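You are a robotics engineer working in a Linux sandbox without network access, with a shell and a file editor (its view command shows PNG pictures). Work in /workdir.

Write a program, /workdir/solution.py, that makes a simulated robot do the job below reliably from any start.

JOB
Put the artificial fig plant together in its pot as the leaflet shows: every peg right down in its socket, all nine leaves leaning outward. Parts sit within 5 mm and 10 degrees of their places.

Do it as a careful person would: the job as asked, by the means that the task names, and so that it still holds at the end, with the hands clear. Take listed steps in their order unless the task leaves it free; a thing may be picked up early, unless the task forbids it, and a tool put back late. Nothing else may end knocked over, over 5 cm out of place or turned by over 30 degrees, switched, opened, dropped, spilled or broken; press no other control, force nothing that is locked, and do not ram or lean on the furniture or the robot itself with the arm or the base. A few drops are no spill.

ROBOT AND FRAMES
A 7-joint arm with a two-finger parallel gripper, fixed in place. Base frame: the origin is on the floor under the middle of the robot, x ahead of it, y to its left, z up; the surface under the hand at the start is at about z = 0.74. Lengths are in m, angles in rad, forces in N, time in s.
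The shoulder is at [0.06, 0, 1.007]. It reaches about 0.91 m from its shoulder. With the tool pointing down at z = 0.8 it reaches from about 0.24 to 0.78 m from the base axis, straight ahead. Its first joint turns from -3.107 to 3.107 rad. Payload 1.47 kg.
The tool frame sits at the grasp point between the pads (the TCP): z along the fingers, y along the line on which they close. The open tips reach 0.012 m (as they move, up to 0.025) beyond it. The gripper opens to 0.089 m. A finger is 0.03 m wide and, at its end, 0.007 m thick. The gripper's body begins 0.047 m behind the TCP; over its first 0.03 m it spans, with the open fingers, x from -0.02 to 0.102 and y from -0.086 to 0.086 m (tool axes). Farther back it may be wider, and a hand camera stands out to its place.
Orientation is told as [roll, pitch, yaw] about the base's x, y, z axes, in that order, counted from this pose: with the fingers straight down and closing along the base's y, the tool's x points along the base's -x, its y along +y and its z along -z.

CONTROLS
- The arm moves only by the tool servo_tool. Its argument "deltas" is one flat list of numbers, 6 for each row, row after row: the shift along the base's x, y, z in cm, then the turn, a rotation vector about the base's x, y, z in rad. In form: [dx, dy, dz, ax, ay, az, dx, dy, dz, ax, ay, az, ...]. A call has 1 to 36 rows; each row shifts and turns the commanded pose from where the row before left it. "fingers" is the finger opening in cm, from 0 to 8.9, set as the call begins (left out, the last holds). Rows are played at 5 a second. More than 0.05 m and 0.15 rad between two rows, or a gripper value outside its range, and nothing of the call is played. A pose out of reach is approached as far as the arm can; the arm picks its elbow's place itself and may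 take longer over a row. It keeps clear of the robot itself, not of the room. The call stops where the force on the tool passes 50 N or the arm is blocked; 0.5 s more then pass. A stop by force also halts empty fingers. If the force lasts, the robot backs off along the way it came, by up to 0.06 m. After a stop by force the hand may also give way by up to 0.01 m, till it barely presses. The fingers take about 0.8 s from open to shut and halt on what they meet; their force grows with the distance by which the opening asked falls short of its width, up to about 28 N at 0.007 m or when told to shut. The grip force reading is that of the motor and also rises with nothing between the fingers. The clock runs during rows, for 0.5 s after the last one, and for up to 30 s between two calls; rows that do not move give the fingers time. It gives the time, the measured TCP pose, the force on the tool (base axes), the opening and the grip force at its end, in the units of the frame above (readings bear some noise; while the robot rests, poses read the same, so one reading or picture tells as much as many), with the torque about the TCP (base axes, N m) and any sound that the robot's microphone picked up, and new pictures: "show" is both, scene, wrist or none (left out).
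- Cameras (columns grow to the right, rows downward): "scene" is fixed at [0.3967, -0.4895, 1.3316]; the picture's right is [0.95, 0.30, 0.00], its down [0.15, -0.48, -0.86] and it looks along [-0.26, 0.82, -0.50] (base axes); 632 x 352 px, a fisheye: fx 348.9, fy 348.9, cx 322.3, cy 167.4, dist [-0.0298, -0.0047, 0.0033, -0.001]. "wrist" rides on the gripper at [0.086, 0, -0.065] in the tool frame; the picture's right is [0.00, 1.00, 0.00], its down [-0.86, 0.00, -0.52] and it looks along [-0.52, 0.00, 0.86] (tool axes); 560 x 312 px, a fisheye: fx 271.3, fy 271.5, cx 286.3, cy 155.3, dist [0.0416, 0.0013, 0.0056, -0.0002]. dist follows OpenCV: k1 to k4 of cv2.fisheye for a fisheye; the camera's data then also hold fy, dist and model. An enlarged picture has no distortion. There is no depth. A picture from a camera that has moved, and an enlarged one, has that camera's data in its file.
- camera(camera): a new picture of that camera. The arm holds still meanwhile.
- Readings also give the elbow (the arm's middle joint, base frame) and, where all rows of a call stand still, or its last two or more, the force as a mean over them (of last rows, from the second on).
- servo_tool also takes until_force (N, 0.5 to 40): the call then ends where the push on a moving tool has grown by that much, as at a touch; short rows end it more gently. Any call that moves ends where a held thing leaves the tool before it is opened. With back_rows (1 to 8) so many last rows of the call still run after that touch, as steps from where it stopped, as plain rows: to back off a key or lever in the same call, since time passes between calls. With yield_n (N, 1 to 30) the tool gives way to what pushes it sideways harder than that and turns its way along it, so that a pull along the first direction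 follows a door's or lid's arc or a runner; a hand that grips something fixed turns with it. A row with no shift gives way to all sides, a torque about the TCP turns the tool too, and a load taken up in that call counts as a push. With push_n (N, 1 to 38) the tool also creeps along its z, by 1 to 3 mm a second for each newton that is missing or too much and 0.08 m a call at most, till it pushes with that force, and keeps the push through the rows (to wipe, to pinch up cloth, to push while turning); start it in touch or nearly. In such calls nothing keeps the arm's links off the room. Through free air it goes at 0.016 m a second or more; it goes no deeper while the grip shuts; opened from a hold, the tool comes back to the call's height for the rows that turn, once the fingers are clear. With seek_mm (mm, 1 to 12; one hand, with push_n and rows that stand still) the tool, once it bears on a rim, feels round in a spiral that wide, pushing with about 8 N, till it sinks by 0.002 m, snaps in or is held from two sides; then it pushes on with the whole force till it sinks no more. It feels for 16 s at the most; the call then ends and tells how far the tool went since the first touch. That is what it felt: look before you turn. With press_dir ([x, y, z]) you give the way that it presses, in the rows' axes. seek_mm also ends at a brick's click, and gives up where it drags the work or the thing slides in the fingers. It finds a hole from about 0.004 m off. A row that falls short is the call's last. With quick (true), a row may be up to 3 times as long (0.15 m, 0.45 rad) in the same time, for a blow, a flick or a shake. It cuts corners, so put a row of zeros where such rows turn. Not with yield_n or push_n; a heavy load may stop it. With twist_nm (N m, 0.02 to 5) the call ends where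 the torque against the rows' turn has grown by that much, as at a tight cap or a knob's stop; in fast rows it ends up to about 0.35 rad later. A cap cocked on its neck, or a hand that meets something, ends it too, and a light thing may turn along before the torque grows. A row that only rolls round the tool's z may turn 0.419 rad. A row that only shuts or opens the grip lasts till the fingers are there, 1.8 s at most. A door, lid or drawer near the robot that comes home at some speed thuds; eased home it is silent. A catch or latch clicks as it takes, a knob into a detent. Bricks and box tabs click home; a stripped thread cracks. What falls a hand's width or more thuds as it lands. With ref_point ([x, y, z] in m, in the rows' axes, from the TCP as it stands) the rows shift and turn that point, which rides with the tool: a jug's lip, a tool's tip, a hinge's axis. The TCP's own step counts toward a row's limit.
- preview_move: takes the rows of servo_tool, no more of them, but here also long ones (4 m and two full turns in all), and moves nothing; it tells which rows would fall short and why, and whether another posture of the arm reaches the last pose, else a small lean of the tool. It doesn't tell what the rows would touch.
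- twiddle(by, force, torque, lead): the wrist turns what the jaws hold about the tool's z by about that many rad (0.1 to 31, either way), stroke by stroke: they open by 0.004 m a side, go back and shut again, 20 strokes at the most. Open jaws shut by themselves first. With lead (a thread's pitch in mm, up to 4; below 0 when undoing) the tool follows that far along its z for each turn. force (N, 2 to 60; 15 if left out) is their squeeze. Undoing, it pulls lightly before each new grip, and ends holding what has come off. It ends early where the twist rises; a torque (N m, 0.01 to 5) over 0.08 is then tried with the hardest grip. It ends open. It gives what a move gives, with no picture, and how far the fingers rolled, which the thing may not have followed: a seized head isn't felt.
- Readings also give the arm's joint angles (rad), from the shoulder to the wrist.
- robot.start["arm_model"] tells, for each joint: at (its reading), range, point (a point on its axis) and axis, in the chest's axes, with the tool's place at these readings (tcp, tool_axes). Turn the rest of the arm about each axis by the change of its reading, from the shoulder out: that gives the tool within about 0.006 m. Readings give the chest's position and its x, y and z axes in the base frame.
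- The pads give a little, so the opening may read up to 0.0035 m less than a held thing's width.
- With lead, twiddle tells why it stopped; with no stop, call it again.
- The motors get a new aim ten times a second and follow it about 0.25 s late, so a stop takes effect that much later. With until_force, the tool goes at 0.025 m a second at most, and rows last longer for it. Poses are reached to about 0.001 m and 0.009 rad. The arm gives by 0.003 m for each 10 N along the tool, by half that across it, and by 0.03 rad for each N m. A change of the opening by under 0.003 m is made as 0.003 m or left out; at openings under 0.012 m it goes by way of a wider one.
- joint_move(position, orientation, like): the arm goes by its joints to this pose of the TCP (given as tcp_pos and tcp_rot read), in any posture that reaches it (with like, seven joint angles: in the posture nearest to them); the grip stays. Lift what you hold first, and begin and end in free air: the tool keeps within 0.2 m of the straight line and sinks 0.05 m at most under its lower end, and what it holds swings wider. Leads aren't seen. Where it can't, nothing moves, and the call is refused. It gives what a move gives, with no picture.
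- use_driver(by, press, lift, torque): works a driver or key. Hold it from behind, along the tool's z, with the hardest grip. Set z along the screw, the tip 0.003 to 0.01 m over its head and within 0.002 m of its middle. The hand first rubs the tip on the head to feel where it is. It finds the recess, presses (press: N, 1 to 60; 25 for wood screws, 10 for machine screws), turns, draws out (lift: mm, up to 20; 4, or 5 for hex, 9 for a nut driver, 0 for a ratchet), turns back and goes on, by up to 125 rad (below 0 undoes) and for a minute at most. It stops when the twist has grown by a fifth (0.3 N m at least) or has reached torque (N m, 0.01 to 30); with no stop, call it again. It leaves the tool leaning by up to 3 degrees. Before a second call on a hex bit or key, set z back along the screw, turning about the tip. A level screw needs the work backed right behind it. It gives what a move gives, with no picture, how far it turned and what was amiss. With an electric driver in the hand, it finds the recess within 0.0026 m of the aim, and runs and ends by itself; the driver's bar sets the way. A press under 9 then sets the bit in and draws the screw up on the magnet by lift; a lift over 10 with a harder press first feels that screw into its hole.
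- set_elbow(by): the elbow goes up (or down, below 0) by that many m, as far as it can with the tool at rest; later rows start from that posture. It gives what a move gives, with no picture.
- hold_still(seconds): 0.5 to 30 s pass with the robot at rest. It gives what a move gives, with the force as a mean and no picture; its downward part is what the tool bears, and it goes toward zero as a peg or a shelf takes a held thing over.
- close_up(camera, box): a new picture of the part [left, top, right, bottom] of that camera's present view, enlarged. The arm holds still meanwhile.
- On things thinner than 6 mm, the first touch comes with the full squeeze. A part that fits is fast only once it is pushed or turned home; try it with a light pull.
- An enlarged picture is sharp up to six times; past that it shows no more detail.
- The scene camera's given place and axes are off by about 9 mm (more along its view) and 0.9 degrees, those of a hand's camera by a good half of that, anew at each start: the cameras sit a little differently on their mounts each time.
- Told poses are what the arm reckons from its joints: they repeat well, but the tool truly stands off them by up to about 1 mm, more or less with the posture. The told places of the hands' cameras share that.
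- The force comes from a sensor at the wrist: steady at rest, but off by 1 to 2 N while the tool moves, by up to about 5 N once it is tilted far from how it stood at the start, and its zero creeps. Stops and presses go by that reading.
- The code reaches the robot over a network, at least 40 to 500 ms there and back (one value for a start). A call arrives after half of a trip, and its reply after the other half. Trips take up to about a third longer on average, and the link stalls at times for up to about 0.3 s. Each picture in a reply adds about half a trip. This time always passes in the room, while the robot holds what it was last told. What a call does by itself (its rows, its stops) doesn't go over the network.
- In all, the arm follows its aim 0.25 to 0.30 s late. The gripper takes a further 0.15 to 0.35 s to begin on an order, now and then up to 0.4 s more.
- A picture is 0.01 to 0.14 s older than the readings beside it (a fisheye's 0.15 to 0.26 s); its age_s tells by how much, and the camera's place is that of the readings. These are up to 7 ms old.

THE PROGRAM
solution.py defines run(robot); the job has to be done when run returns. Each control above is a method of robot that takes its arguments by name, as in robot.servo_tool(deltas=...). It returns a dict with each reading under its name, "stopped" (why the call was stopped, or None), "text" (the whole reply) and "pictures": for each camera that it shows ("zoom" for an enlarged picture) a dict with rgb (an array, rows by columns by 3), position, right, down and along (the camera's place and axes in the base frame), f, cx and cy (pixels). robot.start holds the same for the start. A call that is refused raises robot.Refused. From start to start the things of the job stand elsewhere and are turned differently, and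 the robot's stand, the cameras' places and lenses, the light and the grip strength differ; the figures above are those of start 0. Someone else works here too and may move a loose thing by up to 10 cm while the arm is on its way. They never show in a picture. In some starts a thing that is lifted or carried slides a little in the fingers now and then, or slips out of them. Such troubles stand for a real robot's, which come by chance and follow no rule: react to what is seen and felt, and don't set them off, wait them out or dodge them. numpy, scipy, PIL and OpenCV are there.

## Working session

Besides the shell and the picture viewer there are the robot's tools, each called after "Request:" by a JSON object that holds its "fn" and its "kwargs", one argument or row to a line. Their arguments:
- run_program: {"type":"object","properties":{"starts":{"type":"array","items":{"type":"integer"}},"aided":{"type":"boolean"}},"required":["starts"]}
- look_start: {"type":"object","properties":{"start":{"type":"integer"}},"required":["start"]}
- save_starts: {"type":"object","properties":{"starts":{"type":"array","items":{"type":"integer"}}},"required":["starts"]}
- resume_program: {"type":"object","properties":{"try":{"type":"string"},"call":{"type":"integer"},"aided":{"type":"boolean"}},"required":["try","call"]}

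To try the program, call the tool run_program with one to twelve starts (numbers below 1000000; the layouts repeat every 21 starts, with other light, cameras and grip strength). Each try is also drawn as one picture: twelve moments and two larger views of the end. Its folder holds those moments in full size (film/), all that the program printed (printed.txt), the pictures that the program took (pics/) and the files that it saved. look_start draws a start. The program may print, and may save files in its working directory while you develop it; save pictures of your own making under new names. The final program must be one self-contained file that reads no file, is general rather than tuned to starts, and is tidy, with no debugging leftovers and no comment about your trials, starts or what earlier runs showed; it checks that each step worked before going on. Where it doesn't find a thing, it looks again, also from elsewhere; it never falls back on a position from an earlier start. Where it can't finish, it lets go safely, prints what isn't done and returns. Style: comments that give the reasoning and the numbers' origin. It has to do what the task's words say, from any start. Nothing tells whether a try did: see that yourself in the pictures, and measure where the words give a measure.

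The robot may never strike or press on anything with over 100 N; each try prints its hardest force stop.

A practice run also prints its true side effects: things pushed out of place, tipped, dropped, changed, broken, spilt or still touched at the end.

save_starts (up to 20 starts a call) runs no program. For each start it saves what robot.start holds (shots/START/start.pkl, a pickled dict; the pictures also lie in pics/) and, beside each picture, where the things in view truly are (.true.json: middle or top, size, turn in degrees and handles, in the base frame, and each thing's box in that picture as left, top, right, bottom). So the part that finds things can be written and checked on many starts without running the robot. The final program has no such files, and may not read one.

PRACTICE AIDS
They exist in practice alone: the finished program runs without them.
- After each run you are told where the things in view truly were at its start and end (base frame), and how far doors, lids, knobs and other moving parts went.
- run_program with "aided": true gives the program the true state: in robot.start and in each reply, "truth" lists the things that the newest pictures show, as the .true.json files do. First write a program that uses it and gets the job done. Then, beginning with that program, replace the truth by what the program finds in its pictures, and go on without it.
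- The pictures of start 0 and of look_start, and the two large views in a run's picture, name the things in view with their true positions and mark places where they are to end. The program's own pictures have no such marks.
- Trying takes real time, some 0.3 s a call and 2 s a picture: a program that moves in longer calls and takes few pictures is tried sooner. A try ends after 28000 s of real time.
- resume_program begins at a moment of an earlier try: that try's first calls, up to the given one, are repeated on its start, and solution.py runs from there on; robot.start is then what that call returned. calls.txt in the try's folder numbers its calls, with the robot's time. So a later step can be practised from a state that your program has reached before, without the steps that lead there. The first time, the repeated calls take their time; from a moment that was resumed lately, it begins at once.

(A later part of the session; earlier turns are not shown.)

```bash
cd /workdir; cat src/e_find.py; sed -n 335,345p src/a_geom.py
```

```text
# ---------------------------------------------------------------- finding things
# Each picture is sorted into colour classes, and the pictures are cast back into a grid over the table. A thing
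# shows there as a patch of its own shape; its mesh is slid over the grid, and the best places are then checked
# against the edges in the pictures.

COLOUR = dict(leaf='green', bud='green', trunk='brown', gravel='black', pot='pale', holder='wood', leaflet='pale')
PARTS = ('gravel', 'trunk', 'leaf', 'bud')
LYING = (41, 52, 62)  # degrees by which the three leaves lean when they rest on peg and blade; from their meshes
ON_BACK = (-143, -134, -125)  # the same when they rest on stalk and midrib


def table_colour(views):
    """The top is the bluest thing of any size. It fills a quarter or more of pictures from over it, and its tint
    differs by about 0.15 between light and shade."""
    pixels = np.array([cv2.blur(view.rgb.astype(np.float32), (5, 5))[::4, ::4] + 2 for view in views]).reshape(-1, 3)
    pixels = pixels[pixels[:, 2] > 40]
    warm = np.log(pixels[:, 0] / pixels[:, 2])
    return np.median(pixels[warm < np.percentile(warm, 8) + 0.15], 0)


def classes(view, white):
    """How well each pixel fits each class, from 0 to 1. Colours count relative to the table's (`white`), which
    takes out the camera's cast; the bounds lie half way between the values measured on the things."""
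    r, g, b = np.moveaxis(np.log((cv2.GaussianBlur(view.rgb.astype(np.float32), (0, 0), 0.8) + 2) / white), -1, 0)
    warm, green, bright = r - b, g - (r + b) / 2, np.float32((r + g + b) / 3)
    spot = cv2.morphologyEx(bright, cv2.MORPH_BLACKHAT, cv2.getStructuringElement(cv2.MORPH_ELLIPSE, (15, 15)))

    def over(value, bound, soft):
        return np.clip((value - bound) / (2 * soft) + 0.5, 0, 1)

    leafy, woody = over(green, 0.2, 0.08), over(warm, 0.55, 0.1)
    grey = over(warm, 0.17, 0.07) * (1 - woody) * (1 - leafy)
    return dict(green=leafy, table=1 - over(warm, 0.17, 0.07), wood=woody * (1 - leafy),
                brown=over(warm, 0.45, 0.1) * (1 - leafy) * over(-bright, 0.5, 0.35),
                black=grey * over(-bright, 0.75, 0.15), pale=grey * over(bright, -0.65, 0.15),
                hole=cv2.dilate(over(spot, 0.6, 0.25), np.ones((3, 3))) * (1 - leafy))


class Grid:
    """For each cell over a stretch of table and each class, the share of the views that see that class there.
    The pixels of the fingers and of things already known do not count."""

    def __init__(self, views, white, names, known, low, high, cell, table):
        self.low, self.cell, self.table = np.asarray(low, float), cell, table
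        self.count = nx, ny, nz = np.ceil((high - self.low) / cell).astype(int)
        ground = self.low[:2] + cell * np.stack(np.meshgrid(np.arange(nx), np.arange(ny)), -1)
        sums = np.zeros((len(names) + 1, nz, ny, nx), np.float32)
        for view in views:
            eye, found = view.T[:3, 3], classes(view, white)
            image = np.stack([found[name] for name in names] + [np.ones(view.rgb.shape[:2])], -1).astype(np.float32)
            image[view.handed() | view.covered(known)] = 0
            u = view.project(np.dstack([ground, np.full((ny, nx), table)])).astype(np.float32)
            near = (1 / (((ground - eye[:2]) ** 2).sum(2) + (eye[2] - table) ** 2)).astype(np.float32)
            flat = cv2.remap(image, u[..., 0], u[..., 1], cv2.INTER_LINEAR) * near[..., None] ** 1.5
            cx, cy = (eye[:2] - self.low[:2]) / cell
            for k, z in enumerate(self.low[2] + cell * np.arange(nz)):
                s = (eye[2] - z) / (eye[2] - table)  # a higher layer is the table's picture shrunk towards the eye
                if s > 0.15:
                    layer = cv2.warpAffine(flat, np.array([[s, 0, cx - s * cx], [0, s, cy - s * cy]]), (nx, ny))
                    sums[:, k] += np.moveaxis(layer, -1, 0)
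        # A view from 0.4 m weighs 16. The 6 keeps what only one view shows from counting in full.
        sums[:-1] /= sums[-1] + 6
        self.share = dict(zip(names, sums))

    def places(self, cells):
        """The x and y of cells given as rows and columns."""
        return self.low[:2] + self.cell * np.asarray(cells)[:, ::-1]

    def score(self, poses, name, points, weights):
        X = (points @ poses[:, :3, :3].transpose(0, 2, 1) + poses[:, None, :3, 3] - self.low) / self.cell
        return ndimage.map_coordinates(self.share[name], X.T[::-1], order=1).T @ weights


def attitudes(thing):
    """The ways in which a thing may rest: its tilt, and heights (mm) of its lowest point above the table."""
    if thing.kind == 'leaf':  # in a holder; on peg and blade, maybe across a rail; on its back
        tilts = [LYING[thing.size] + d for d in (-14, 0, 14)] + [ON_BACK[thing.size] + d for d in (-12, 2)]
        return [(turn(y=DROOP), [RAIL - LEAF_PEG])] + [
            (turn(x=roll * DEG) @ turn(y=tilt * DEG), [0, 12, RAIL]) for tilt in tilts for roll in (-22, 0, 22)]
    if thing.kind == 'trunk':  # on its peg; on two cups with peg or top; on its top
        between_cups = turn(z=-(CUP_BEARING[thing.size] + 60) * DEG)
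        return [(turn(y=tilt * DEG) @ between_cups, [0, 6, RAIL]) for tilt in (0, 65, 85, 128, 180)]
    if thing.kind == 'bud':
        return [(np.eye(4), [0, RAIL - BUD_PEG]), (turn(y=88 * DEG), [0, 8, RAIL])]
    return [(np.eye(4), [0, 8, RAIL] if thing.kind == 'gravel' else [0])]


def stencil(thing, tilt, gap, count):
    """A class, with points (in the thing's axes) that should show it and points `gap` beside them that should
    not. The first weigh 1 in all and the others -1."""
    name, dense = COLOUR[thing.kind], apply(tilt, thing.shape.cloud(gap / 2))
    if thing.kind == 'leaflet':  # it hides what is behind it, so only its footprint stands out
        dense[:, 2] = 3 * MM
    if thing.kind == 'trunk' and lean(tilt) < 0.1:  # a trunk hardly shows against a holder, but its sockets do
        sockets = np.array([S[:3, 3] for S in cups(thing.size) + top(thing.size)[:1]])
        name, gap, dense = 'hole', 1.3 * gap, apply(tilt, sockets)
    random = np.random.default_rng(0)
    inside = dense[random.permutation(len(dense))[:count]]
    beside = (dense[:, None] + np.c_[circle(gap, 6), np.zeros(6)]).reshape(-1, 3)
    squeeze = (1, 1, 0.4)  # the views are from above, so they tell heights less well
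    beside = thinned(beside[cKDTree(dense * squeeze).query(beside * squeeze)[0] > 0.7 * gap], gap / 2)
    beside = beside[random.permutation(len(beside))[:count]]
    return (name, apply(inv(tilt), np.r_[inside, beside]),
            np.r_[np.full(len(inside), 1 / len(inside)), np.full(len(beside), -1 / len(beside))])


def guesses(grid, thing):
    """Poses at which a thing's shape shows in a grid, as things with a score."""
    gap, (nx, ny, _) = 1.8 * grid.cell, grid.count
    whole = dict(pot=1, gravel=1).get(thing.kind, 360)
    turns = np.arange(0, whole, 15 if thing.kind in ('leaf', 'bud') else 7.5) * DEG
    found = []
    for tilt, heights in attitudes(thing):
        name, points, weights = stencil(thing, tilt, gap, 70)
        share, stride = grid.share[name], 1 if name == 'hole' else 2
        cells = np.argwhere(ndimage.maximum_filter(share.max(0), 3)[::stride, ::stride] > 0.4) * stride
        centred = tilt @ pose(p=-points[weights > 0].mean(0))
        floor = grid.table - apply(centred, thing.shape.corners)[:, 2].min()
        tries = [shift(z=floor + height * MM) @ turn(z=a) @ centred for height in heights for a in turns]
        steps = [np.round((apply(T, points) - UP * grid.low[2]) / grid.cell).astype(int) @ (1, nx, nx * ny)
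                 for T in tries]
        scores = np.array([share.take((cells @ (nx, 1))[:, None] + step, mode='clip') @ weights for step in steps])
        for k, i in zip(*np.unravel_index(np.argsort(-scores, axis=None)[:400], scores.shape)):
            if scores[k, i] > 0.12:
                found.append((scores[k, i], shift(*grid.places(cells[i:i + 1])[0]) @ tries[k], tilt))
    kept, middles = [], np.zeros((0, 3))
    for score, T, tilt in sorted(found, key=lambda f: -f[0]):  # the best four unlike ones in each neighbourhood
        guess = thing.at(T)
        near = np.flatnonzero(norm(middles - guess.middle) < 5 * gap)
        if len(kept) < 48 and len(near) < 4 and not any(alike(guess, kept[k], 2.5 * gap) for k in near):
            guess.tilt = tilt
            kept, middles = kept + [guess], np.r_[middles, [guess.middle]]
    random = np.random.default_rng(0)
    for guess in kept:  # each is shaken into place by ever smaller random steps
        marks = stencil(thing, guess.tilt, gap, 160)
        free = np.array([1, 1, 1, 1, 1, 1] if lean(guess.tilt) > 0.1 else [1, 1, 0.3 * (thing.kind in PARTS), 0, 0, 1])
        for size in np.geomspace(1, 0.15, 14):
            steps = random.normal(size=(24, 6)) * free * size * grid.cell
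            steps[0] = 0
            poses = np.tile(guess.T, (len(steps), 1, 1))
            R = Rotation.from_rotvec(steps[:, 3:] * 1.5 / thing.shape.radius).as_matrix()
            poses[:, :3, :3] = R @ guess.T[:3, :3]
            poses[:, :3, 3] = guess.middle + steps[:, :3] + R @ (guess.T[:3, 3] - guess.middle)
            scores = grid.score(poses, *marks)
            guess.T, guess.score = poses[scores.argmax()], scores.max()
    return kept


def alike(a, b, within):
    """Whether two things are of one kind and lie in nearly the same way, allowing for their symmetry."""
    if a.name != b.name or norm(a.middle - b.middle) > within:
        return False
    order = dict(trunk=3, pot=24, gravel=24, bud=24).get(a.kind, 1)
    R = a.T[:3, :3].T @ b.T[:3, :3]
    spin = wrap(order * np.arctan2(R[1, 0] - R[0, 1], R[0, 0] + R[1, 1])) / order
    return np.hypot(np.arccos(np.clip(R[2, 2], -1, 1)), spin) * a.shape.radius < within


def shared(a, b, within):
    """The share of a's surface that lies near b's."""
    if norm(a.middle - b.middle) > a.shape.radius + b.shape.radius:
        return 0.0
    return (cKDTree(b.cloud(7 * MM)).query(a.cloud(7 * MM))[0] < within).mean()


def in_sight(thing, view, mask):
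    """The share of a thing that a view shows outside a mask."""
    X = thing.cloud(max(7 * MM, thing.shape.radius / 10))
    u = view.project(X)
    u = u[view.shows(u)].astype(int)
    return (~mask[u[:, 1], u[:, 0]]).sum() / len(X)


def best_views(thing, views, count):
    """The views that show most of a thing, and largest."""
    worth = np.array([in_sight(thing, view, view.handed()) / norm(thing.middle - view.T[:3, 3]) for view in views])
    return [views[k] for k in np.argsort(-worth)[:count] if worth[k] > 0.3 * worth.max()]


def settle(thing, views, others, reach, **how):
    """Fits a loose thing that may be about `reach` from where it is thought to be."""
    d = reach / 2 / MM
    a = min(d * MM / thing.shape.radius * 1.5 / DEG, 8)
    level = thing.kind not in PARTS
    tip = 0.2 if level else min(a, 2) if lean(thing.T) < 0.1 else a
    return fit(thing, views, others, [d, d, min(d, 2) if level else d, tip, tip, a], reach, **how)


def recognise(grid, views, wanted, known, enough):
    """Finds as many as it can of the wanted things (kinds and sizes, one entry for each), best first."""
    wanted, found = list(wanted), []
    pool = [g for kind, size in dict.fromkeys(wanted) for g in guesses(grid, Thing(kind, size))]
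    pool = [g for g in sorted(pool, key=lambda g: -g.score) if g.score > 0.15]
    for _ in range(len(wanted) + 6):
        pool = [g for g in pool if (g.kind, g.size) in wanted]
        if not pool:
            break
        rivals = pool[:1]
        for g in pool[1:]:
            if len(rivals) < 5 and g.score > 0.6 * pool[0].score and shared(g, pool[0], 3 * grid.cell) > 0.4:
                if not any(alike(g, r, 2 * grid.cell) for r in rivals):
                    rivals.append(g)
        pool = [g for g in pool if not any(alike(g, r, 2 * grid.cell) for r in rivals)]
        for g in rivals:
            chosen = best_views(g, views, 4)
            g.agreement = settle(g, chosen, known + found, 2 * grid.cell, starts=16, count=200) if chosen else 0
            if g.kind == 'leaflet' and chosen:  # turned round, it shows only one edge, which fits any printed line
                g.agreement *= min(sum(trace.silhouette.sum() for trace in g.traces) / 120, 1)
            # An outline may also fit by slipping onto a thing found before, or onto a smaller copy in front of it.
            twins = [t for t in known + found if COLOUR[t.kind] == COLOUR[g.kind] and t.kind != 'leaflet'
                     and norm(t.middle - g.middle) < 0.15]
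            if twins and sum(in_sight(g, v, v.covered(twins)) - 0.3 * in_sight(g, v, v.handed()) for v in chosen) < 0:
                g.agreement = 0
        best = max(rivals, key=lambda g: g.agreement + 0.3 * g.score)
        if best.agreement > enough:
            wanted.remove((best.kind, best.size))
            found.append(best)
            pool = [g for g in pool if shared(g, best, 3 * grid.cell) < 0.5]
    return found


def inside(edge, place):
    """How far a point lies within the table's edge."""
    return cv2.pointPolygonTest(edge.astype(np.float32), (float(place[0]), float(place[1])), True)


class Scene:
    """The table and the things known on it."""

    def __init__(self, views, table):
        self.things, self.table = [], table
        self.white = table_colour(views)
        grid = Grid(views, self.white, ['table'], [], (-1.25, -1.25, table), (1.25, 1.25, table + MM), 0.01, table)
        stand = np.hypot(*np.indices(grid.count[:2]) * grid.cell + grid.low[0]) < 0.25  # its grey may look blue
        patches = ndimage.label(ndimage.binary_opening((grid.share['table'][0] > 0.4) & ~stand, iterations=2))[0]
        areas = np.bincount(patches.ravel()) * (np.arange(patches.max() + 1) > 0)
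        # The things on it may cut the top into patches; stray blue elsewhere is small or far from the largest.
        near = np.unique(patches[ndimage.distance_transform_edt(patches != areas.argmax()) < 0.25 / grid.cell])
        top = grid.places(np.argwhere(np.isin(patches, near[areas[near] * grid.cell ** 2 > 0.012])))
        self.edge = cv2.convexHull(top.astype(np.float32))[:, 0].astype(float)

    def find(self, views, wanted, around=None):
        """Adds and returns those of the wanted things that the views show, on all the table or round a point."""
        wanted, low, high = list(wanted), self.edge.min(0) - 0.06, self.edge.max(0) + 0.06
        count = len(self.things)
        if around is not None:
            low, high = np.maximum(low, around[:2] - 0.32), np.minimum(high, around[:2] + 0.32)

        def take(grid, kinds, enough):
            for thing in recognise(grid, views, [w for w in wanted if w[0] in kinds], self.things, enough):
                wanted.remove((thing.kind, thing.size))
                self.things.append(thing)

        if any(kind not in PARTS for kind, _ in wanted):
            grid = Grid(views, self.white, ['wood', 'pale'], self.things, np.r_[low, self.table],
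                        np.r_[high, self.table + 0.28], 0.01, self.table)
            on_table = np.zeros(grid.count[1::-1], np.uint8)  # the floor is wood as well
            cv2.fillConvexPoly(on_table, ((self.edge - low) / grid.cell).round().astype(np.int32), 1)
            for share in grid.share.values():
                share *= ndimage.binary_dilation(on_table, iterations=4)
            for kind, enough in (('pot', 0.45), ('holder', 0.4), ('leaflet', 0.75)):
                take(grid, [kind], enough)
        # What is found in one round is masked in the next, which brings out what it half hid.
        for enough in (0.75, 0.62, 0.55):
            if any(kind in PARTS for kind, _ in wanted):
                grid = Grid(views, self.white, ['green', 'brown', 'black', 'hole'],
                            [t for t in self.things if t.kind != 'holder'], np.r_[low, self.table - 0.016],
                            np.r_[high, self.table + 0.13], 0.004, self.table)
                take(grid, ['leaf', 'bud'], enough)
                take(grid, ['gravel'], enough)
                take(grid, ['trunk'], enough - 0.12)  # brown on wood has weak edges
        return self.things[count:]

    def without(self, things):
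        scene = copy.copy(self)
        scene.things = [t for t in self.things if t not in things]
        return scene

    def gone(self, thing, view):
        """Whether a fisheye picture shows that a thing is no longer where it was."""
        if in_sight(thing, view, view.handed()) < 0.6:
            return False
        trial = thing.at(thing.T)
        agrees = settle(trial, [view], [t for t in self.things if t is not thing], 4 * MM, starts=8, count=200)
        return agrees < 0.4 and sum(t.silhouette.sum() for t in trial.traces) > 50
                      (-16, 16, h + 2, h + 7, t - 45, t, 4, 0), (-8, 8, h + 7, h + 13, t - 45, t - 10, 0, 0),
                      (-15, 15, h + 2, h + 17, -70, t - 39, 0, 3), (-9, 9, h, h + 33, -80, t - 50, 0, 3),  # links
                      (-7, 7, h, min(h + 53, 87), -85, t - 58, 0, 3),
                      (-20, 25, -51, 51, -80, -46, 0, 5), (-30, 33, -51, 51, -120, -80, 0, 6),       # body
                      (-45, 45, -53, 53, -260, -120, 0, 8), (-58, 0, -18, 18, -117, -79, 0, 6),
                      (74, 110, -13, 13, -97, -61, 12, 6),                                           # camera
                      (30, 65, -6, 6, -130, -96, 0, 6), (60, 95, -6, 6, -112, -78, 0, 6)]) * MM
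    low, high = boxes[:, 0:6:2], boxes[:, 1:6:2]
    return (low + high) / 2, (high - low) / 2 - boxes[:, 6:7] * (1, 0, 1), boxes[:, 6], boxes[:, 7]
```

```bash
cd /workdir; cat src/f_plan.py
```

```text
# ---------------------------------------------------------------- choosing grasps

STANDOFF = 45 * MM  # the last stretch, over which the open hand moves along its own axis
PUSH = 65 * MM      # the length of a push; it swings a leaf by about 30 degrees


def handle(part):
    """The round stretch of a part that the pads pinch: its ends along z and its diameter, in mm."""
    if part.kind == 'trunk':
        return 0, TRUNK_HEIGHT[part.size], 2 * TRUNK_RADIUS[part.size] - 0.2
    return dict(leaf=(0, COLLAR_HEIGHT, 2 * COLLAR_RADIUS), gravel=(6, 15.64, 34.1), bud=(20, 32, 14.7))[part.kind]


def centre(part):
    """The middle of a part's handle."""
    return apply(part.T, UP * np.mean(handle(part)[:2]) * MM)


def jaws(part, G):
    """A frame (part's axes) on the handle where the pads meet it: z along the handle, y across the pads."""
    low, high, _ = handle(part)
    across = unit(G[:3, 1] * (1, 1, 0))
    height = np.clip(apply(G, UP * 0.018)[2], (low + 3) * MM, (high - 3) * MM)
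    return pose(np.c_[np.cross(across, UP), across, UP], UP * height)


def centred(part, G):
    """What becomes of a grasp as the pads shut: they bring the handle midway between them and along them."""
    pivot = jaws(part, G)
    axis = np.cross(G[:3, 1], pivot[:3, 1])
    G = pose(p=pivot[:3, 3]) @ pose(rot(axis)) @ pose(p=-pivot[:3, 3]) @ G
    return G @ shift(y=apply(inv(G), pivot[:3, 3])[1])


def tight(gap, wanted, least):
    """The cost of a clearance: none from `wanted` up, and endless under `least` (mm)."""
    gap = np.asarray(gap) / MM
    return np.where(gap < least, np.inf, 2 * np.clip((wanted - gap) / (wanted - least), 0, 1) ** 2)


@functools.lru_cache(maxsize=None)
def surroundings(kind, size):
    """Points on a part apart from its handle, dense near it; for a leaf also those on the trunk that takes it."""
    shape, middle = Thing(kind, size).shape, centre(Thing(kind, size, np.eye(4)))
    fine, coarse = shape.cloud(0.6 * MM, (0,)), shape.cloud(2.5 * MM, (0,))
    own = np.r_[fine[norm(fine - middle) < 0.035], coarse[norm(coarse - middle) > 0.033]]
    if kind != 'leaf':
        return own, own[:0]
    trunk = Thing('trunk', size, inv(cups(size)[0])).cloud(0.6 * MM)
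    return own, trunk[(trunk[:, 2] > -0.005) & (norm(trunk) < 0.035)]


class Grasp:
    """A way to hold a part: G is the tool's pose in the part's axes. The hand comes with `opening` and leaves a
    socket with `release`, which is less, as there is little room in the plant."""

    def __init__(self, part, G, cost=0.0, wanted=2.5):
        self.G, self.cost, self.wanted = G, cost, wanted
        self.own, self.trunk = surroundings(part.kind, part.size)
        self.width = handle(part)[2] * MM
        self.opening = self.width + dict(leaf=8, bud=9, trunk=11, gravel=15)[part.kind] * MM
        self.release = self.width + dict(leaf=5, bud=6, trunk=8, gravel=10)[part.kind] * MM

    def gap(self, X):
        return hand_gap(apply(inv(self.G), X), self.width, 4 * MM)

    def own_cost(self):
        """The cost of how near the hand comes to the rest of the part."""
        X, gap = apply(inv(self.G), self.own), self.gap(self.own)
        for back in np.linspace(0, STANDOFF, 5):
            if gap > -MM:
                gap = hand_gap(X + UP * back, self.opening, gap)
        return tight(gap, self.wanted, -0.5)


def pinches(part, middle, spins, pitch, aside, bite, spare):
    """Tool poses whose pads close across a part's handle at the height `middle`: from any side (spin), with the
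    tool at an angle to its axis (pitch) and the handle off the pads' middle (aside). The tips go just so deep
    that `bite` mm of the handle would still lie on the pads if they were `spare` mm short."""
    low, high, width = handle(part)
    along = np.arange(low, high, 0.1) - middle
    x, z = aside + along * np.sin(pitch * DEG), -along * np.cos(pitch * DEG)
    outside = np.maximum(np.abs(x) - 11.9, 0)  # the pad is 29.4 wide, its corners rounded by 2.8, 1.35 from the tip
    needed = np.sort((z + 4.15 - np.sqrt(np.maximum(2.8 ** 2 - outside ** 2, 0)))[outside < 2.8])
    if len(needed) <= bite / 0.1:
        return []
    depth = (needed[int(bite / 0.1)] + spare) * MM - tip_reach(width * MM)
    tool = turn(y=-pitch * DEG) @ pose(DOWN) @ shift(-aside * MM, 0, depth)
    return [shift(z=middle * MM) @ turn(z=spin * DEG) @ tool for spin in spins]


@functools.lru_cache(maxsize=None)
def grasps(kind, size, final):
    """All grasps to be tried on a part; with the `final` ones it can go into the plant."""
    part = Thing(kind, size)
    if kind == 'leaf' and final:
        # In the plant the fingers pass between the blade and the top of the trunk, with 0.5 mm to spare on each
        # side at a small leaf. They keep to the middle of that gap. Past 35 degrees the trunk hides the peg.
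        found = []
        for spin, pitch in itertools.product(range(-20, 21, 10), range(10, 36, 5)):
            row = [Grasp(part, G) for aside in np.arange(-5, 5, 0.5) + 0.25 * pitch - 7
                   for G in pinches(part, 9, [spin], pitch, aside, 5, 2)]
            cost = (spin / 40) ** 2 + max(pitch - 25, 0) / 10
            found.append(max(((min(g.gap(g.own), g.gap(g.trunk)), cost, g.G) for g in row), key=lambda f: f[0]))
        best = min(max(f[0] for f in found), 2.5 * MM)
        return [Grasp(part, G, 1.5 * max(best - gap, 0) / (best + 0.5 * MM) + cost, 0)
                for gap, cost, G in found if gap > -0.3 * MM]
    middles, pitches, asides, bite, spare = dict(
        leaf=([7], range(-180, 180, 12), (-11, -6, 0, 6, 11), 5, 2.2),
        trunk=(handle(part)[1] - np.array([7, 18, 30]), range(-60, 61, 10) if final else range(-140, 141, 20),
               [0], 8, 3.5),
        bud=([26], range(-70, 71, 10), (-9, -5, 0, 5, 9), 7, 2.5), gravel=([11.5], (-10, 0, 10), [0], 4.2, 2))[kind]
    return [Grasp(part, G, (aside / 12) ** 2 + (middles[0] - middle) / 60)
            for middle, pitch, aside in itertools.product(middles, pitches, asides)
            for G in pinches(part, middle, range(0, 360, 12 if kind == 'leaf' else 20), pitch, aside, bite, spare)]


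def way_out(part):
    """The direction in which a part is lifted: along its peg if it stands, as that may be in a socket."""
    return part.T[:3, 2] if lean(part.T) < 12 * DEG else UP


def rests(part):
    """Attitudes in which a part may be put down with its lowest point at z = 0, each with a cost; the first is the
    one that it comes to rest in. A leaf falls on its belly from any tilt up to 120 degrees, where it stands on
    the tip of its blade. That is how one on its back is turned over; where that can't be done, it is first
    moved as it lies."""
    if part.kind == 'leaf':
        lying = LYING[part.size]
        tilts = [(turn(x=roll * DEG) @ turn(y=tilt * DEG), (roll / 30) ** 2 + ((tilt - lying) / 35) ** 2)
                 for tilt in [lying, lying - 15] + list(range(120, lying + 8, -15)) for roll in (0, -20, 20, -40, 40)]
        tilts.append((turn(y=ON_BACK[part.size] * DEG), 9))
    elif part.kind == 'trunk':  # on its peg, or on its peg and two cups at the tilt that its mesh gives
        tilts = [(np.eye(4), 0)] + [(turn(y=(70, 66, 90)[part.size] * DEG)
                                     @ turn(z=(120 * j - CUP_BEARING[part.size] - 60) * DEG), 0.5) for j in range(3)]
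    else:
        tilts = [(np.eye(4), 0)]
    return [(shift(z=-apply(T, part.shape.corners)[:, 2].min()) @ T, cost) for T, cost in tilts]


def settled(part, T):
    """Where a part that is let go at T, touching the table, is likely to come to rest."""
    if part.kind != 'leaf' or T[2, 0] > 0:  # not a leaf, or one on its back
        return T
    lowest = part.shape.corners[apply(T, part.shape.corners)[:, 2].argmin()]
    rest = turn(z=bearing(T[:3, 1]) - np.pi / 2) @ rests(part)[0][0]
    return shift(*apply(T, lowest) - apply(rest, lowest) * (1, 1, 0)) @ rest


def lies_over(upper, lower):
    """Whether one thing is in the way of another being lifted."""
    if norm(upper.middle - lower.middle) > upper.shape.radius + lower.shape.radius + STANDOFF:
        return False
    A, B = upper.cloud(2.5 * MM), lower.cloud(2.5 * MM)
    distance, k = cKDTree(A[:, :2]).query(B[:, :2])
    above = (A[k, 2] - B[:, 2])[distance < 2 * MM]
    return len(above) > 3 and above.mean() > 0 and above.min() < STANDOFF


def pushed(part, lane, wide, grip):
    """Where a part ends as a flat front, twice `wide` across, goes along a lane's x and meets what is higher than
    the lane. The force leans from the outline's normal by `grip` at most. The table's friction is taken to act at
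    0.8 of the part's radius from its middle (the ellipsoidal model of slow pushing)."""
    T, stride = inv(lane) @ part.T, 5 * MM
    points = part.shape.cloud(2.5 * MM)
    points = points[apply(T, points)[:, 2] > MM]
    for front in np.arange(stride, PUSH + MM, stride):
        X, middle = apply(T, points) * (1, 1, 0), apply(T, part.shape.middle) * (1, 1, 0)
        met = X[(np.abs(X[:, 1]) < wide) & (np.abs(X[:, 0] - front + stride) < stride)]
        if len(met):
            touch = met.mean(0)
            normal = unit((X - touch)[norm(X - touch) < 12 * MM].sum(0) + (MM, 0, 0))
            force = rot(UP * np.clip(-bearing(normal), -grip, grip)) @ normal
            spin = np.cross(touch - middle, force) / (0.8 * part.shape.radius) ** 2
            giving = max((force + np.cross(spin, touch - middle)) @ normal, 0.5)
            size = (front - met[:, 0].min()) * max(normal[0], 0) / giving
            T = shift(*middle + size * force) @ turn(*size * spin) @ shift(*-middle) @ T
    return part.at(lane @ T)


Plan = collections.namedtuple('Plan', 'cost part grasp end')


class Planner:
    """Picks a grasp together with the place where the part is let go, at the least cost."""

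    def __init__(self, joints, table, edge):
        self.joints, self.table, self.edge = joints, table, edge

    def room(self, part, things):
        return Room(things, self.table, centre(part))

    def socket_room(self, part, things):
        """The room round a part in its seat. A leaf's grasps allow for its trunk already."""
        return self.room(part, [t for t in things if part.kind != 'leaf' or (t.kind, t.size) != ('trunk', part.size)])

    def slant_cost(self, T, width):
        """The cost of tool poses for their lean and their height over the table."""
        slant = np.arccos(np.clip(-T[..., 2, 2], -1, 1))
        cost = (slant / (45 * DEG)) ** 2 + tight(hand_bottom(T, width) - self.table, 3, 1)
        return np.where(slant > 68 * DEG, np.inf, cost)

    def station_cost(self, room, T, width, opening, way, wanted, least, standoff=STANDOFF):
        """The cost of the hand at T, where it passes open along its own axis and shut to `width` along `way`."""
        gap = wanted * MM
        for back in np.array([0, 0.1, 0.2, 0.35, 0.55, 0.75, 1]) * STANDOFF:
            gap = room.gap(T @ shift(z=-back), opening, gap)
            gap = room.gap(shift(*way * back) @ T, width, gap)
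            if gap < least * MM:
                return np.inf
        postures = []
        for E in (T, T @ shift(z=-standoff), shift(*way * standoff) @ T):
            q = self.joints.solve(E)
            postures.append(q)
            if q is None or np.abs(q - postures[0]).max() > 1 or not room.admits(self.joints.links(q)):
                return np.inf
        spare = min(np.minimum(p - self.joints.low, self.joints.high - p).min() for p in postures)
        stretch = min(p[3] for p in postures)  # the elbow's bend; a stretched arm has little reach left
        bend = min(p[5] for p in postures)     # round a straight wrist the joints spin for a small move
        strain = np.clip([1 - spare / 0.25, 1 - stretch / 0.6, 1 - bend / 0.5], 0, 1).sum()
        return float(tight(gap, wanted, least) + 2 * strain)

    def seat_cost(self, room, seat, grasp):
        """The top of the plant may be at the end of the arm's reach; then half the standoff has to do."""
        station = room, seat @ grasp.G, grasp.width, grasp.release, seat[:3, 2], 3, -2
        cost = self.station_cost(*station)
        return cost if cost < np.inf else 1 + self.station_cost(*station, STANDOFF / 2)

    def take_cost(self, room, part, grasp):
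        T, way = part.T @ grasp.G, way_out(part)
        cost = grasp.own_cost
        if cost < np.inf:
            cost = cost + self.station_cost(room, T, grasp.width, grasp.opening, way, 4, 0.5)
        if cost < np.inf:  # there must be a way up from there, with the part
            T = shift(*way * STANDOFF) @ T
            router = Router(self.joints, room, grasp.width, apply(inv(grasp.G), part.shape.cloud(7 * MM)))
            if router.rise(T, self.joints.solve(T), self.table + 0.3) is None:
                return np.inf
        return cost

    def ranked(self, part, choices, ends):
        """Pairs of a grasp and an end (pose, cost), with the costs that are quick to tell, cheapest first."""
        G, width = np.array([g.G for g in choices]), choices[0].width
        first = np.array([g.cost for g in choices]) + self.slant_cost(part.T @ G, width)
        usable = np.flatnonzero(first < np.inf)
        costs = np.array([first[usable] + self.slant_cost(E @ G[usable], width) + extra for E, extra in ends])
        for j, i in zip(*np.unravel_index(np.argsort(costs, axis=None)[:np.isfinite(costs).sum()], costs.shape)):
            yield costs[j, i], choices[usable[i]], j

    def direct(self, part, things, seats, good=0.0):
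        """The best Plan that takes a part to one of its seats in one go, or the first that is `good` enough."""
        best, taking = Plan(8.0, part, None, None), {}
        here = self.room(part, things)
        there = functools.lru_cache()(lambda j: self.socket_room(part.at(seats[j]), things))
        for cost, grasp, j in self.ranked(part, grasps(part.kind, part.size, True), [(S, 0) for S in seats]):
            if cost > best.cost - 0.1 or best.cost < good:
                break
            if cost + taking.get(grasp, grasp.own_cost) < best.cost - 0.1:
                cost += self.seat_cost(there(j), seats[j], grasp)
                if cost + grasp.own_cost < best.cost and grasp not in taking:
                    taking[grasp] = self.take_cost(here, part, grasp)
                best = min(best, Plan(cost + taking.get(grasp, np.inf), part, grasp, seats[j]), key=lambda p: p.cost)
        return best if best.grasp else None

    def lift(self, part, things):
        """The best Plan that takes a part so that it can be put down again; its end is only an attitude."""
        best, taking = Plan(16.0, part, None, None), {}
        here, ends = self.room(part, things), [(shift(z=self.table) @ T, cost) for T, cost in rests(part)]
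        for cost, grasp, j in self.ranked(part, grasps(part.kind, part.size, False), ends):
            if cost > best.cost - 0.1:
                break
            if grasp not in taking:
                taking[grasp] = self.take_cost(here, part, grasp)
                best = min(best, Plan(cost + taking[grasp], part, grasp, ends[j][0]), key=lambda p: p.cost)
        return best if best.grasp else None

    def lanes(self, part, room):
        """Ways to push a part with the shut fingers, 2.5 mm over the table or a holder: the tool's first and last
        pose, and where the part ends with no friction at the tips and with much. The tips measure 32 by 14 mm,
        and more further up."""
        X = part.cloud(2.5 * MM)
        for heading, aside, floor in itertools.product(range(0, 360, 15), np.linspace(-0.8, 0.8, 11), (0, PLATE, RAIL)):
            lane = (shift(*part.middle[:2], self.table + (floor + 2.5) * MM) @ turn(z=heading * DEG)
                    @ shift(y=aside * part.shape.radius))
            Y = apply(inv(lane), X)
            for spin, ahead, wide in ((0, 16 * MM, 7 * MM), (90, 10 * MM, 16 * MM)):
                across = Y[np.abs(Y[:, 1]) < wide + 3 * MM]
                if (across[:, 2] > 3 * MM).sum() < 8:
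                    continue
                front = lane @ shift(across[:, 0].min() - 4 * MM)
                start = front @ shift(-ahead, 0, tip_reach(0)) @ turn(z=spin * DEG) @ pose(DOWN)
                if room.gap(start, 0.0, MM) > -3 * MM and hand_gap(apply(inv(start), X), 0.0, 2 * MM) > 1.5 * MM:
                    outcomes = [pushed(part, front, wide, grip * DEG) for grip in (0, 30)]
                    if all(norm(moved.middle - part.middle) > PUSH / 3 for moved in outcomes):  # no mere graze
                        for T in (start, start @ turn(z=np.pi)):
                            yield T, shift(*lane[:3, 0] * PUSH) @ T, outcomes

    def push(self, part, things):
        """The tool's first and last pose for a push after which a part can likely be taken, or None."""
        room, others = Room(things, self.table), cKDTree(np.concatenate([t.cloud(2.5 * MM) for t in things]))

        @functools.lru_cache()
        def crowding(moved):
            """The cost of the part running into other things (not what it lies on), or ending near them."""
            if inside(self.edge, moved.middle) < min(inside(self.edge, part.middle), part.shape.radius):
                return np.inf
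            gaps = others.query(moved.cloud(2.5 * MM) + UP * 5 * MM, distance_upper_bound=2 * MM)[0]
            return 0.05 * np.isfinite(gaps).sum() - 150 * min(room.distance(centre(moved) + UP * 0.012), 0.05)

        options = [(max(map(crowding, lane[2])), *lane) for lane in self.lanes(part, room)]
        best, seen = (np.inf, None), []
        for cost, start, end, outcomes in sorted(options, key=lambda option: option[0]):
            if len(seen) < 10 and not any(alike(outcomes[0], other, 6 * MM) for other in seen):
                for A, B in ((start, end), (end, start)):
                    if cost < np.inf:
                        near = Room(things, self.table, apply(A, UP * tip_reach(0)))
                        cost += self.station_cost(near, A, 0.0, 0.0, unit((B - A)[:3, 3]), 3, 1)
                if cost < np.inf:
                    seen.append(outcomes[0])
                    cost += sum(plan.cost / 2 if plan else 10 for plan in (self.lift(o, things) for o in outcomes))
                    best = min(best, (cost, (start, end)), key=lambda option: option[0])
        return best[1]

    def spots(self, part, attitude, things):
        """Shifts and turns over the table after which a part in this attitude lies free of all things; best first."""
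        cell, low = 5 * MM, self.edge.min(0) - 0.2
        free = np.zeros(np.ceil((self.edge.max(0) + 0.2 - low) / cell).astype(int)[::-1], np.uint8)
        cv2.fillConvexPoly(free, ((self.edge - low) / cell).round().astype(np.int32), 1)
        inland = ndimage.distance_transform_edt(free) * cell
        for thing in things:
            taken = np.clip((thing.cloud(cell)[:, :2] - low) / cell, 0, np.array(free.shape[::-1]) - 1).astype(np.int32)
            free[taken[:, 1], taken[:, 0]] = 0
            if thing.kind == 'leaflet':
                cv2.fillConvexPoly(free, cv2.convexHull(taken), 0)
        space = ndimage.distance_transform_edt(free) * cell
        roomy = space[::4, ::4] > 0.025
        places = np.argwhere(roomy)[:, ::-1] * 4 * cell + low
        outline = thinned(apply(attitude, part.shape.cloud(cell)) * (1, 1, 0), 2 * cell)
        axis = next(t for t in things if t.kind == 'pot').T[:2, 3]
        # A part that falls bounces by about 0.1 m, so it is best not carried near the edge, or over the plant.
        beyond = wrap(bearing(places.T) - bearing(axis)) * wrap(bearing(part.middle) - bearing(axis)) < 0
        risk = 0.15 * np.maximum(0.15 - inland[::4, ::4][roomy], 0) + 0.012 * beyond
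        options = []
        for yaw in np.arange(0, 360, 30) * DEG:
            X = (places[:, None] + apply(turn(z=yaw), np.r_[[attitude[:3, 3]], outline])[:, :2] - low) / cell
            room = ndimage.map_coordinates(space, X.T[::-1], order=0)
            merit = np.minimum(room.min(0), 0.035) + 0.4 * np.minimum(room[0], 0.06) - risk \
                - 0.05 * np.abs(norm(places) - 0.52) - 0.01 * norm(places - part.middle[:2])
            for ahead in (0, 0.15):  # the hand will come from over the part and lean along it; the plant is wide
                merit -= 0.3 * np.maximum(0.32 - norm(places + ahead * np.array([np.cos(yaw), np.sin(yaw)]) - axis), 0)
            options += [(m, p, yaw) for m, p, least in zip(merit, places, room.min(0)) if least > 0.012]
        return [shift(*p) @ turn(z=yaw) for _, p, yaw in sorted(options, key=lambda o: -o[0])]

    def parking(self, part, grasp, things, cost_then):
        """Where to put down a held part. cost_then tells the cost of taking it up again from a pose."""
        ends = [(shift(z=self.table) @ T, cost) for T, cost in rests(part)]
        attitude = min(ends, key=lambda end: end[1] + self.slant_cost(end[0] @ grasp.G, grasp.width))[0]
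        options = []
        for k, spot in enumerate(self.spots(part, settled(part, attitude), things)[::5]):
            if options and k >= 240:
                break
            end = spot @ attitude
            room = self.room(part.at(end), things)
            cost = self.station_cost(room, end @ grasp.G, grasp.width, grasp.opening, UP, 8, 3)
            if cost < 1:
                options.append((cost + cost_then(settled(part, end)), end))
                if options[-1][0] < 1.5 + 0.05 * len(options) or len(options) == 40:
                    break
        return min(options, key=lambda option: option[0])[1] if options else None
```

```bash
cd /workdir; cat src/g_plant.py
```

```text
# ---------------------------------------------------------------- the plant and the table

# The leaflet's steps after the first, which is the pot itself.
STEPS = [('gravel', None)] + [step for k in range(3) for step in [('trunk', k)] + [('leaf', k)] * 3] + [('bud', None)]
FIXTURES = [('pot', None), ('holder', None), ('holder', None), ('leaflet', None)]


def peg_length(part):
    return dict(gravel=POT_BOSS - POT_FLOOR, trunk=TRUNK_PEG, leaf=LEAF_PEG, bud=BUD_PEG)[part.kind] * MM


def key_turn(pot, views):
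    """How far the pot's three-sided socket is turned. Its corners make three dark spots on rings round the axis."""
    rings = np.concatenate([circle(r, 60) for r in (6, 7, 8)])
    X = apply(pot.T, np.c_[rings, np.full(len(rings), POT_BOSS)] * MM)
    light = sum(sample(view.soft, view.project(X)[None])[0].sum(1) for view in views)
    return np.angle(-light @ unit(rings).dot((1, 1j)) ** 3) / 3


def fit_in_place(part, views, others):
    """Fits a part that should be in its socket. That leaves it free only to rise and to tip, so even a single
    picture tells its height."""
    part.T = part.place @ turn(y=DROOP * (part.kind == 'leaf'))
    side = 0.8 if part.kind == 'gravel' else 0.2
    return refit(part, views, others, [([side, side, 1, 1.5, 2, 1.5], 3 * MM), ([side, side, 6, 3, 4, 3], 10 * MM)],
                 np.eye(4))


def seated(part, within):
    """Whether a part is right down in its socket, and turned by less than the task's 10 degrees."""
    off = inv(part.place) @ part.T
    angle = lean(off) if part.kind in ('gravel', 'bud') else norm(rotvec(off[:3, :3]))
    return off[2, 3] < within and norm(off[:2, 3]) < within and angle < 9.5 * DEG


class Plant:
    """The pot and the parts on it, in their order. Each has its pose in its base's axes as `sits`."""

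    def __init__(self, pot):
        self.pot, self.parts = pot, []

    @property
    def lacking(self):
        """The steps that are still to be done, in their order."""
        steps = list(STEPS)
        for part in self.parts:
            steps.remove((part.kind, part.size))
        return steps

    @property
    def cloud(self):
        return np.concatenate([thing.cloud(7 * MM) for thing in [self.pot] + self.parts])

    def base(self, part):
        k = {'gravel': -1, 'bud': 2, 'leaf': part.size}.get(part.kind, (part.size or 0) - 1)
        return next((p for p in self.parts if (p.kind, p.size) == ('trunk', k)), self.pot)

    def seats(self, part):
        """The free places for a part, in its base's axes."""
        base = self.base(part)
        if part.kind == 'leaf':
            taken = [p.seat for p in self.parts if p.name == part.name]
            return [S for S in cups(part.size) if not any(np.allclose(S, used) for used in taken)]
        if part.kind == 'trunk':
            return top(part.size - 1)
        height = POT_FLOOR if part.kind == 'gravel' else TRUNK_HEIGHT[base.size]
        return [shift(z=height * MM) @ turn(z=a * DEG) for a in range(0, 360, 40)]

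    def attach(self, part, seat):
        part.base, part.seat = self.base(part), seat
        part.sits = inv(part.base.T) @ part.T
        self.parts.append(part)

    def carry(self, moved):
        """Takes in a new pose of one member: those that sit on it go along."""
        for part in self.parts:
            if part is moved:
                part.sits = inv(part.base.T) @ part.T
            part.T = part.base.T @ part.sits

    def on(self, base):
        """All that stands on a member."""
        return [above for part in self.parts if part.base is base for above in [part] + self.on(part)]

    def measure(self, views, things):
        """Takes in how the pot is turned and how the trunks lean. The leaves show that better than they do."""
        trunks = [part for part in self.parts if part.kind == 'trunk']
        if not trunks:
            self.pot.T = self.pot.T @ turn(z=key_turn(self.pot, views))
            return self.carry(self.pot)
        start, trials = self.pot.T, []
        for angle in np.array([0, 15, -15, 30, -30, 45, -45, 60]) * DEG:  # it looks the same every 120 degrees
            self.pot.T = start @ turn(z=angle)
            self.carry(self.pot)
            agrees = fit(self.pot, views, things, [0.5, 0.5, 0.5, 0.1, 0.1, 6], 10 * MM, np.eye(4), self.parts,
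                         starts=16, count=150)
            trials.append((agrees, self.pot.T))
            if agrees > 0.7:
                break
        self.pot.T = max(trials, key=lambda trial: trial[0])[1]
        self.carry(self.pot)
        for trunk in trunks:
            fit(trunk, views, things, [0.5, 0.5, 1, 2, 2, 2], 6 * MM, np.eye(4),
                [leaf for leaf in self.on(trunk) if leaf.kind == 'leaf' and leaf.base is trunk], starts=16, count=300)
            self.carry(trunk)

    def before(self, part):
        """The plant as it will stand when the last part of this kind and size is due."""
        plant = Plant(self.pot)
        plant.parts = list(self.parts)
        last = max(k for k, step in enumerate(self.lacking) if step == (part.kind, part.size))
        for step in self.lacking[:last]:
            ghost = Thing(*step)
            seat = plant.seats(ghost)[0]
            ghost.T = plant.base(ghost).T @ seat @ turn(y=DROOP * (ghost.kind == 'leaf'))
            plant.attach(ghost, seat)
        return plant

    def places(self, part):
        """The free places for a part, in the base frame."""
        return [self.base(part).T @ S for S in self.seats(part)]


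class Order:
    """Decides which part is moved next: into the plant, or first aside, or pushed to where it can be taken."""
    EASY = 4.0  # a plan that costs more is not used if there is a way round it

    def __init__(self, planner, plant, things):
        self.planner, self.plant, self.things = planner, plant, things
        self.loose = [t for t in things if (t.kind, t.size) in STEPS and t not in plant.parts]

    def without(self, *gone):
        return [t for t in self.things if t not in gone]

    def into_plant(self, part, *gone):
        return self.planner.direct(part, self.without(part, *gone), self.plant.places(part))

    def aside(self, part, *gone):
        return self.planner.lift(part, self.without(part, *gone))

    def later(self, part, T):
        """The cost of taking a part that lies at T into the plant when its turn comes."""
        plant = self.plant.before(part)
        fixed = [t for t in self.things if t not in self.loose + self.plant.parts + [part]] + plant.parts
        plan = self.planner.direct(part.at(T), fixed, plant.places(part), good=1.5)
        if plan:
            return plan.cost
        plan = self.planner.lift(part.at(T), fixed)  # it will have to be put down once more
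        return 10 + (plan.cost if plan else 20)

    def freeing(self, part, depth=2):
        """The plan that sets a part aside, or else a neighbour that is in its way."""
        near = sorted((t for t in self.loose if t is not part and norm(t.middle - part.T[:3, 3]) < 0.2),
                      key=lambda t: norm(t.cloud(7 * MM) - part.T[:3, 3]).min())
        over = [t for t in near if lies_over(t, part)]
        own = self.aside(part)
        if own and (not depth or not over and own.cost < 2 * self.EASY):
            return own
        for other in (over or near[:3]) if depth else ():
            helped = self.aside(part, other)
            if over or helped and (not own or helped.cost < own.cost - 1):
                plan = self.freeing(other, depth - 1)
                if plan:
                    return plan
        return own

    def next(self, kind, size):
        """The next part to move, and how: 'in', 'aside' or 'push'."""
        axis = self.plant.pot.T[:2, 3]
        due = sorted((t for t in self.loose if (t.kind, t.size) == (kind, size)), key=lambda t: norm(t.T[:2, 3] - axis))
        plans = [plan for plan in map(self.into_plant, due) if plan]
        ready = [plan for plan in plans if plan.cost < self.EASY and not any(
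            lies_over(t, plan.part) for t in self.loose if t is not plan.part)]
        if ready and kind == 'leaf':
            # Leaves spread over the table, so what they would put out of reach is moved while there is room.
            for part in self.loose:
                near = part is not ready[0].part and norm(part.T[:2, 3] - axis) < 0.3 and not part.parked
                if near and self.later(part, part.T) > self.EASY:
                    plan = self.freeing(part)
                    if plan is None:
                        return part, 'push'
                    if not plan.part.parked:
                        return plan.part, 'aside'
        if ready:
            return ready[0].part, 'in'
        for part in due:
            plan = part.parked < 3 and self.freeing(part)
            if plan and plan.part.parked < 3:
                return plan.part, 'aside'
        if plans:
            return min(plans, key=lambda plan: plan.cost).part, 'in'
        return min(due, key=lambda part: part.parked), 'push'
```

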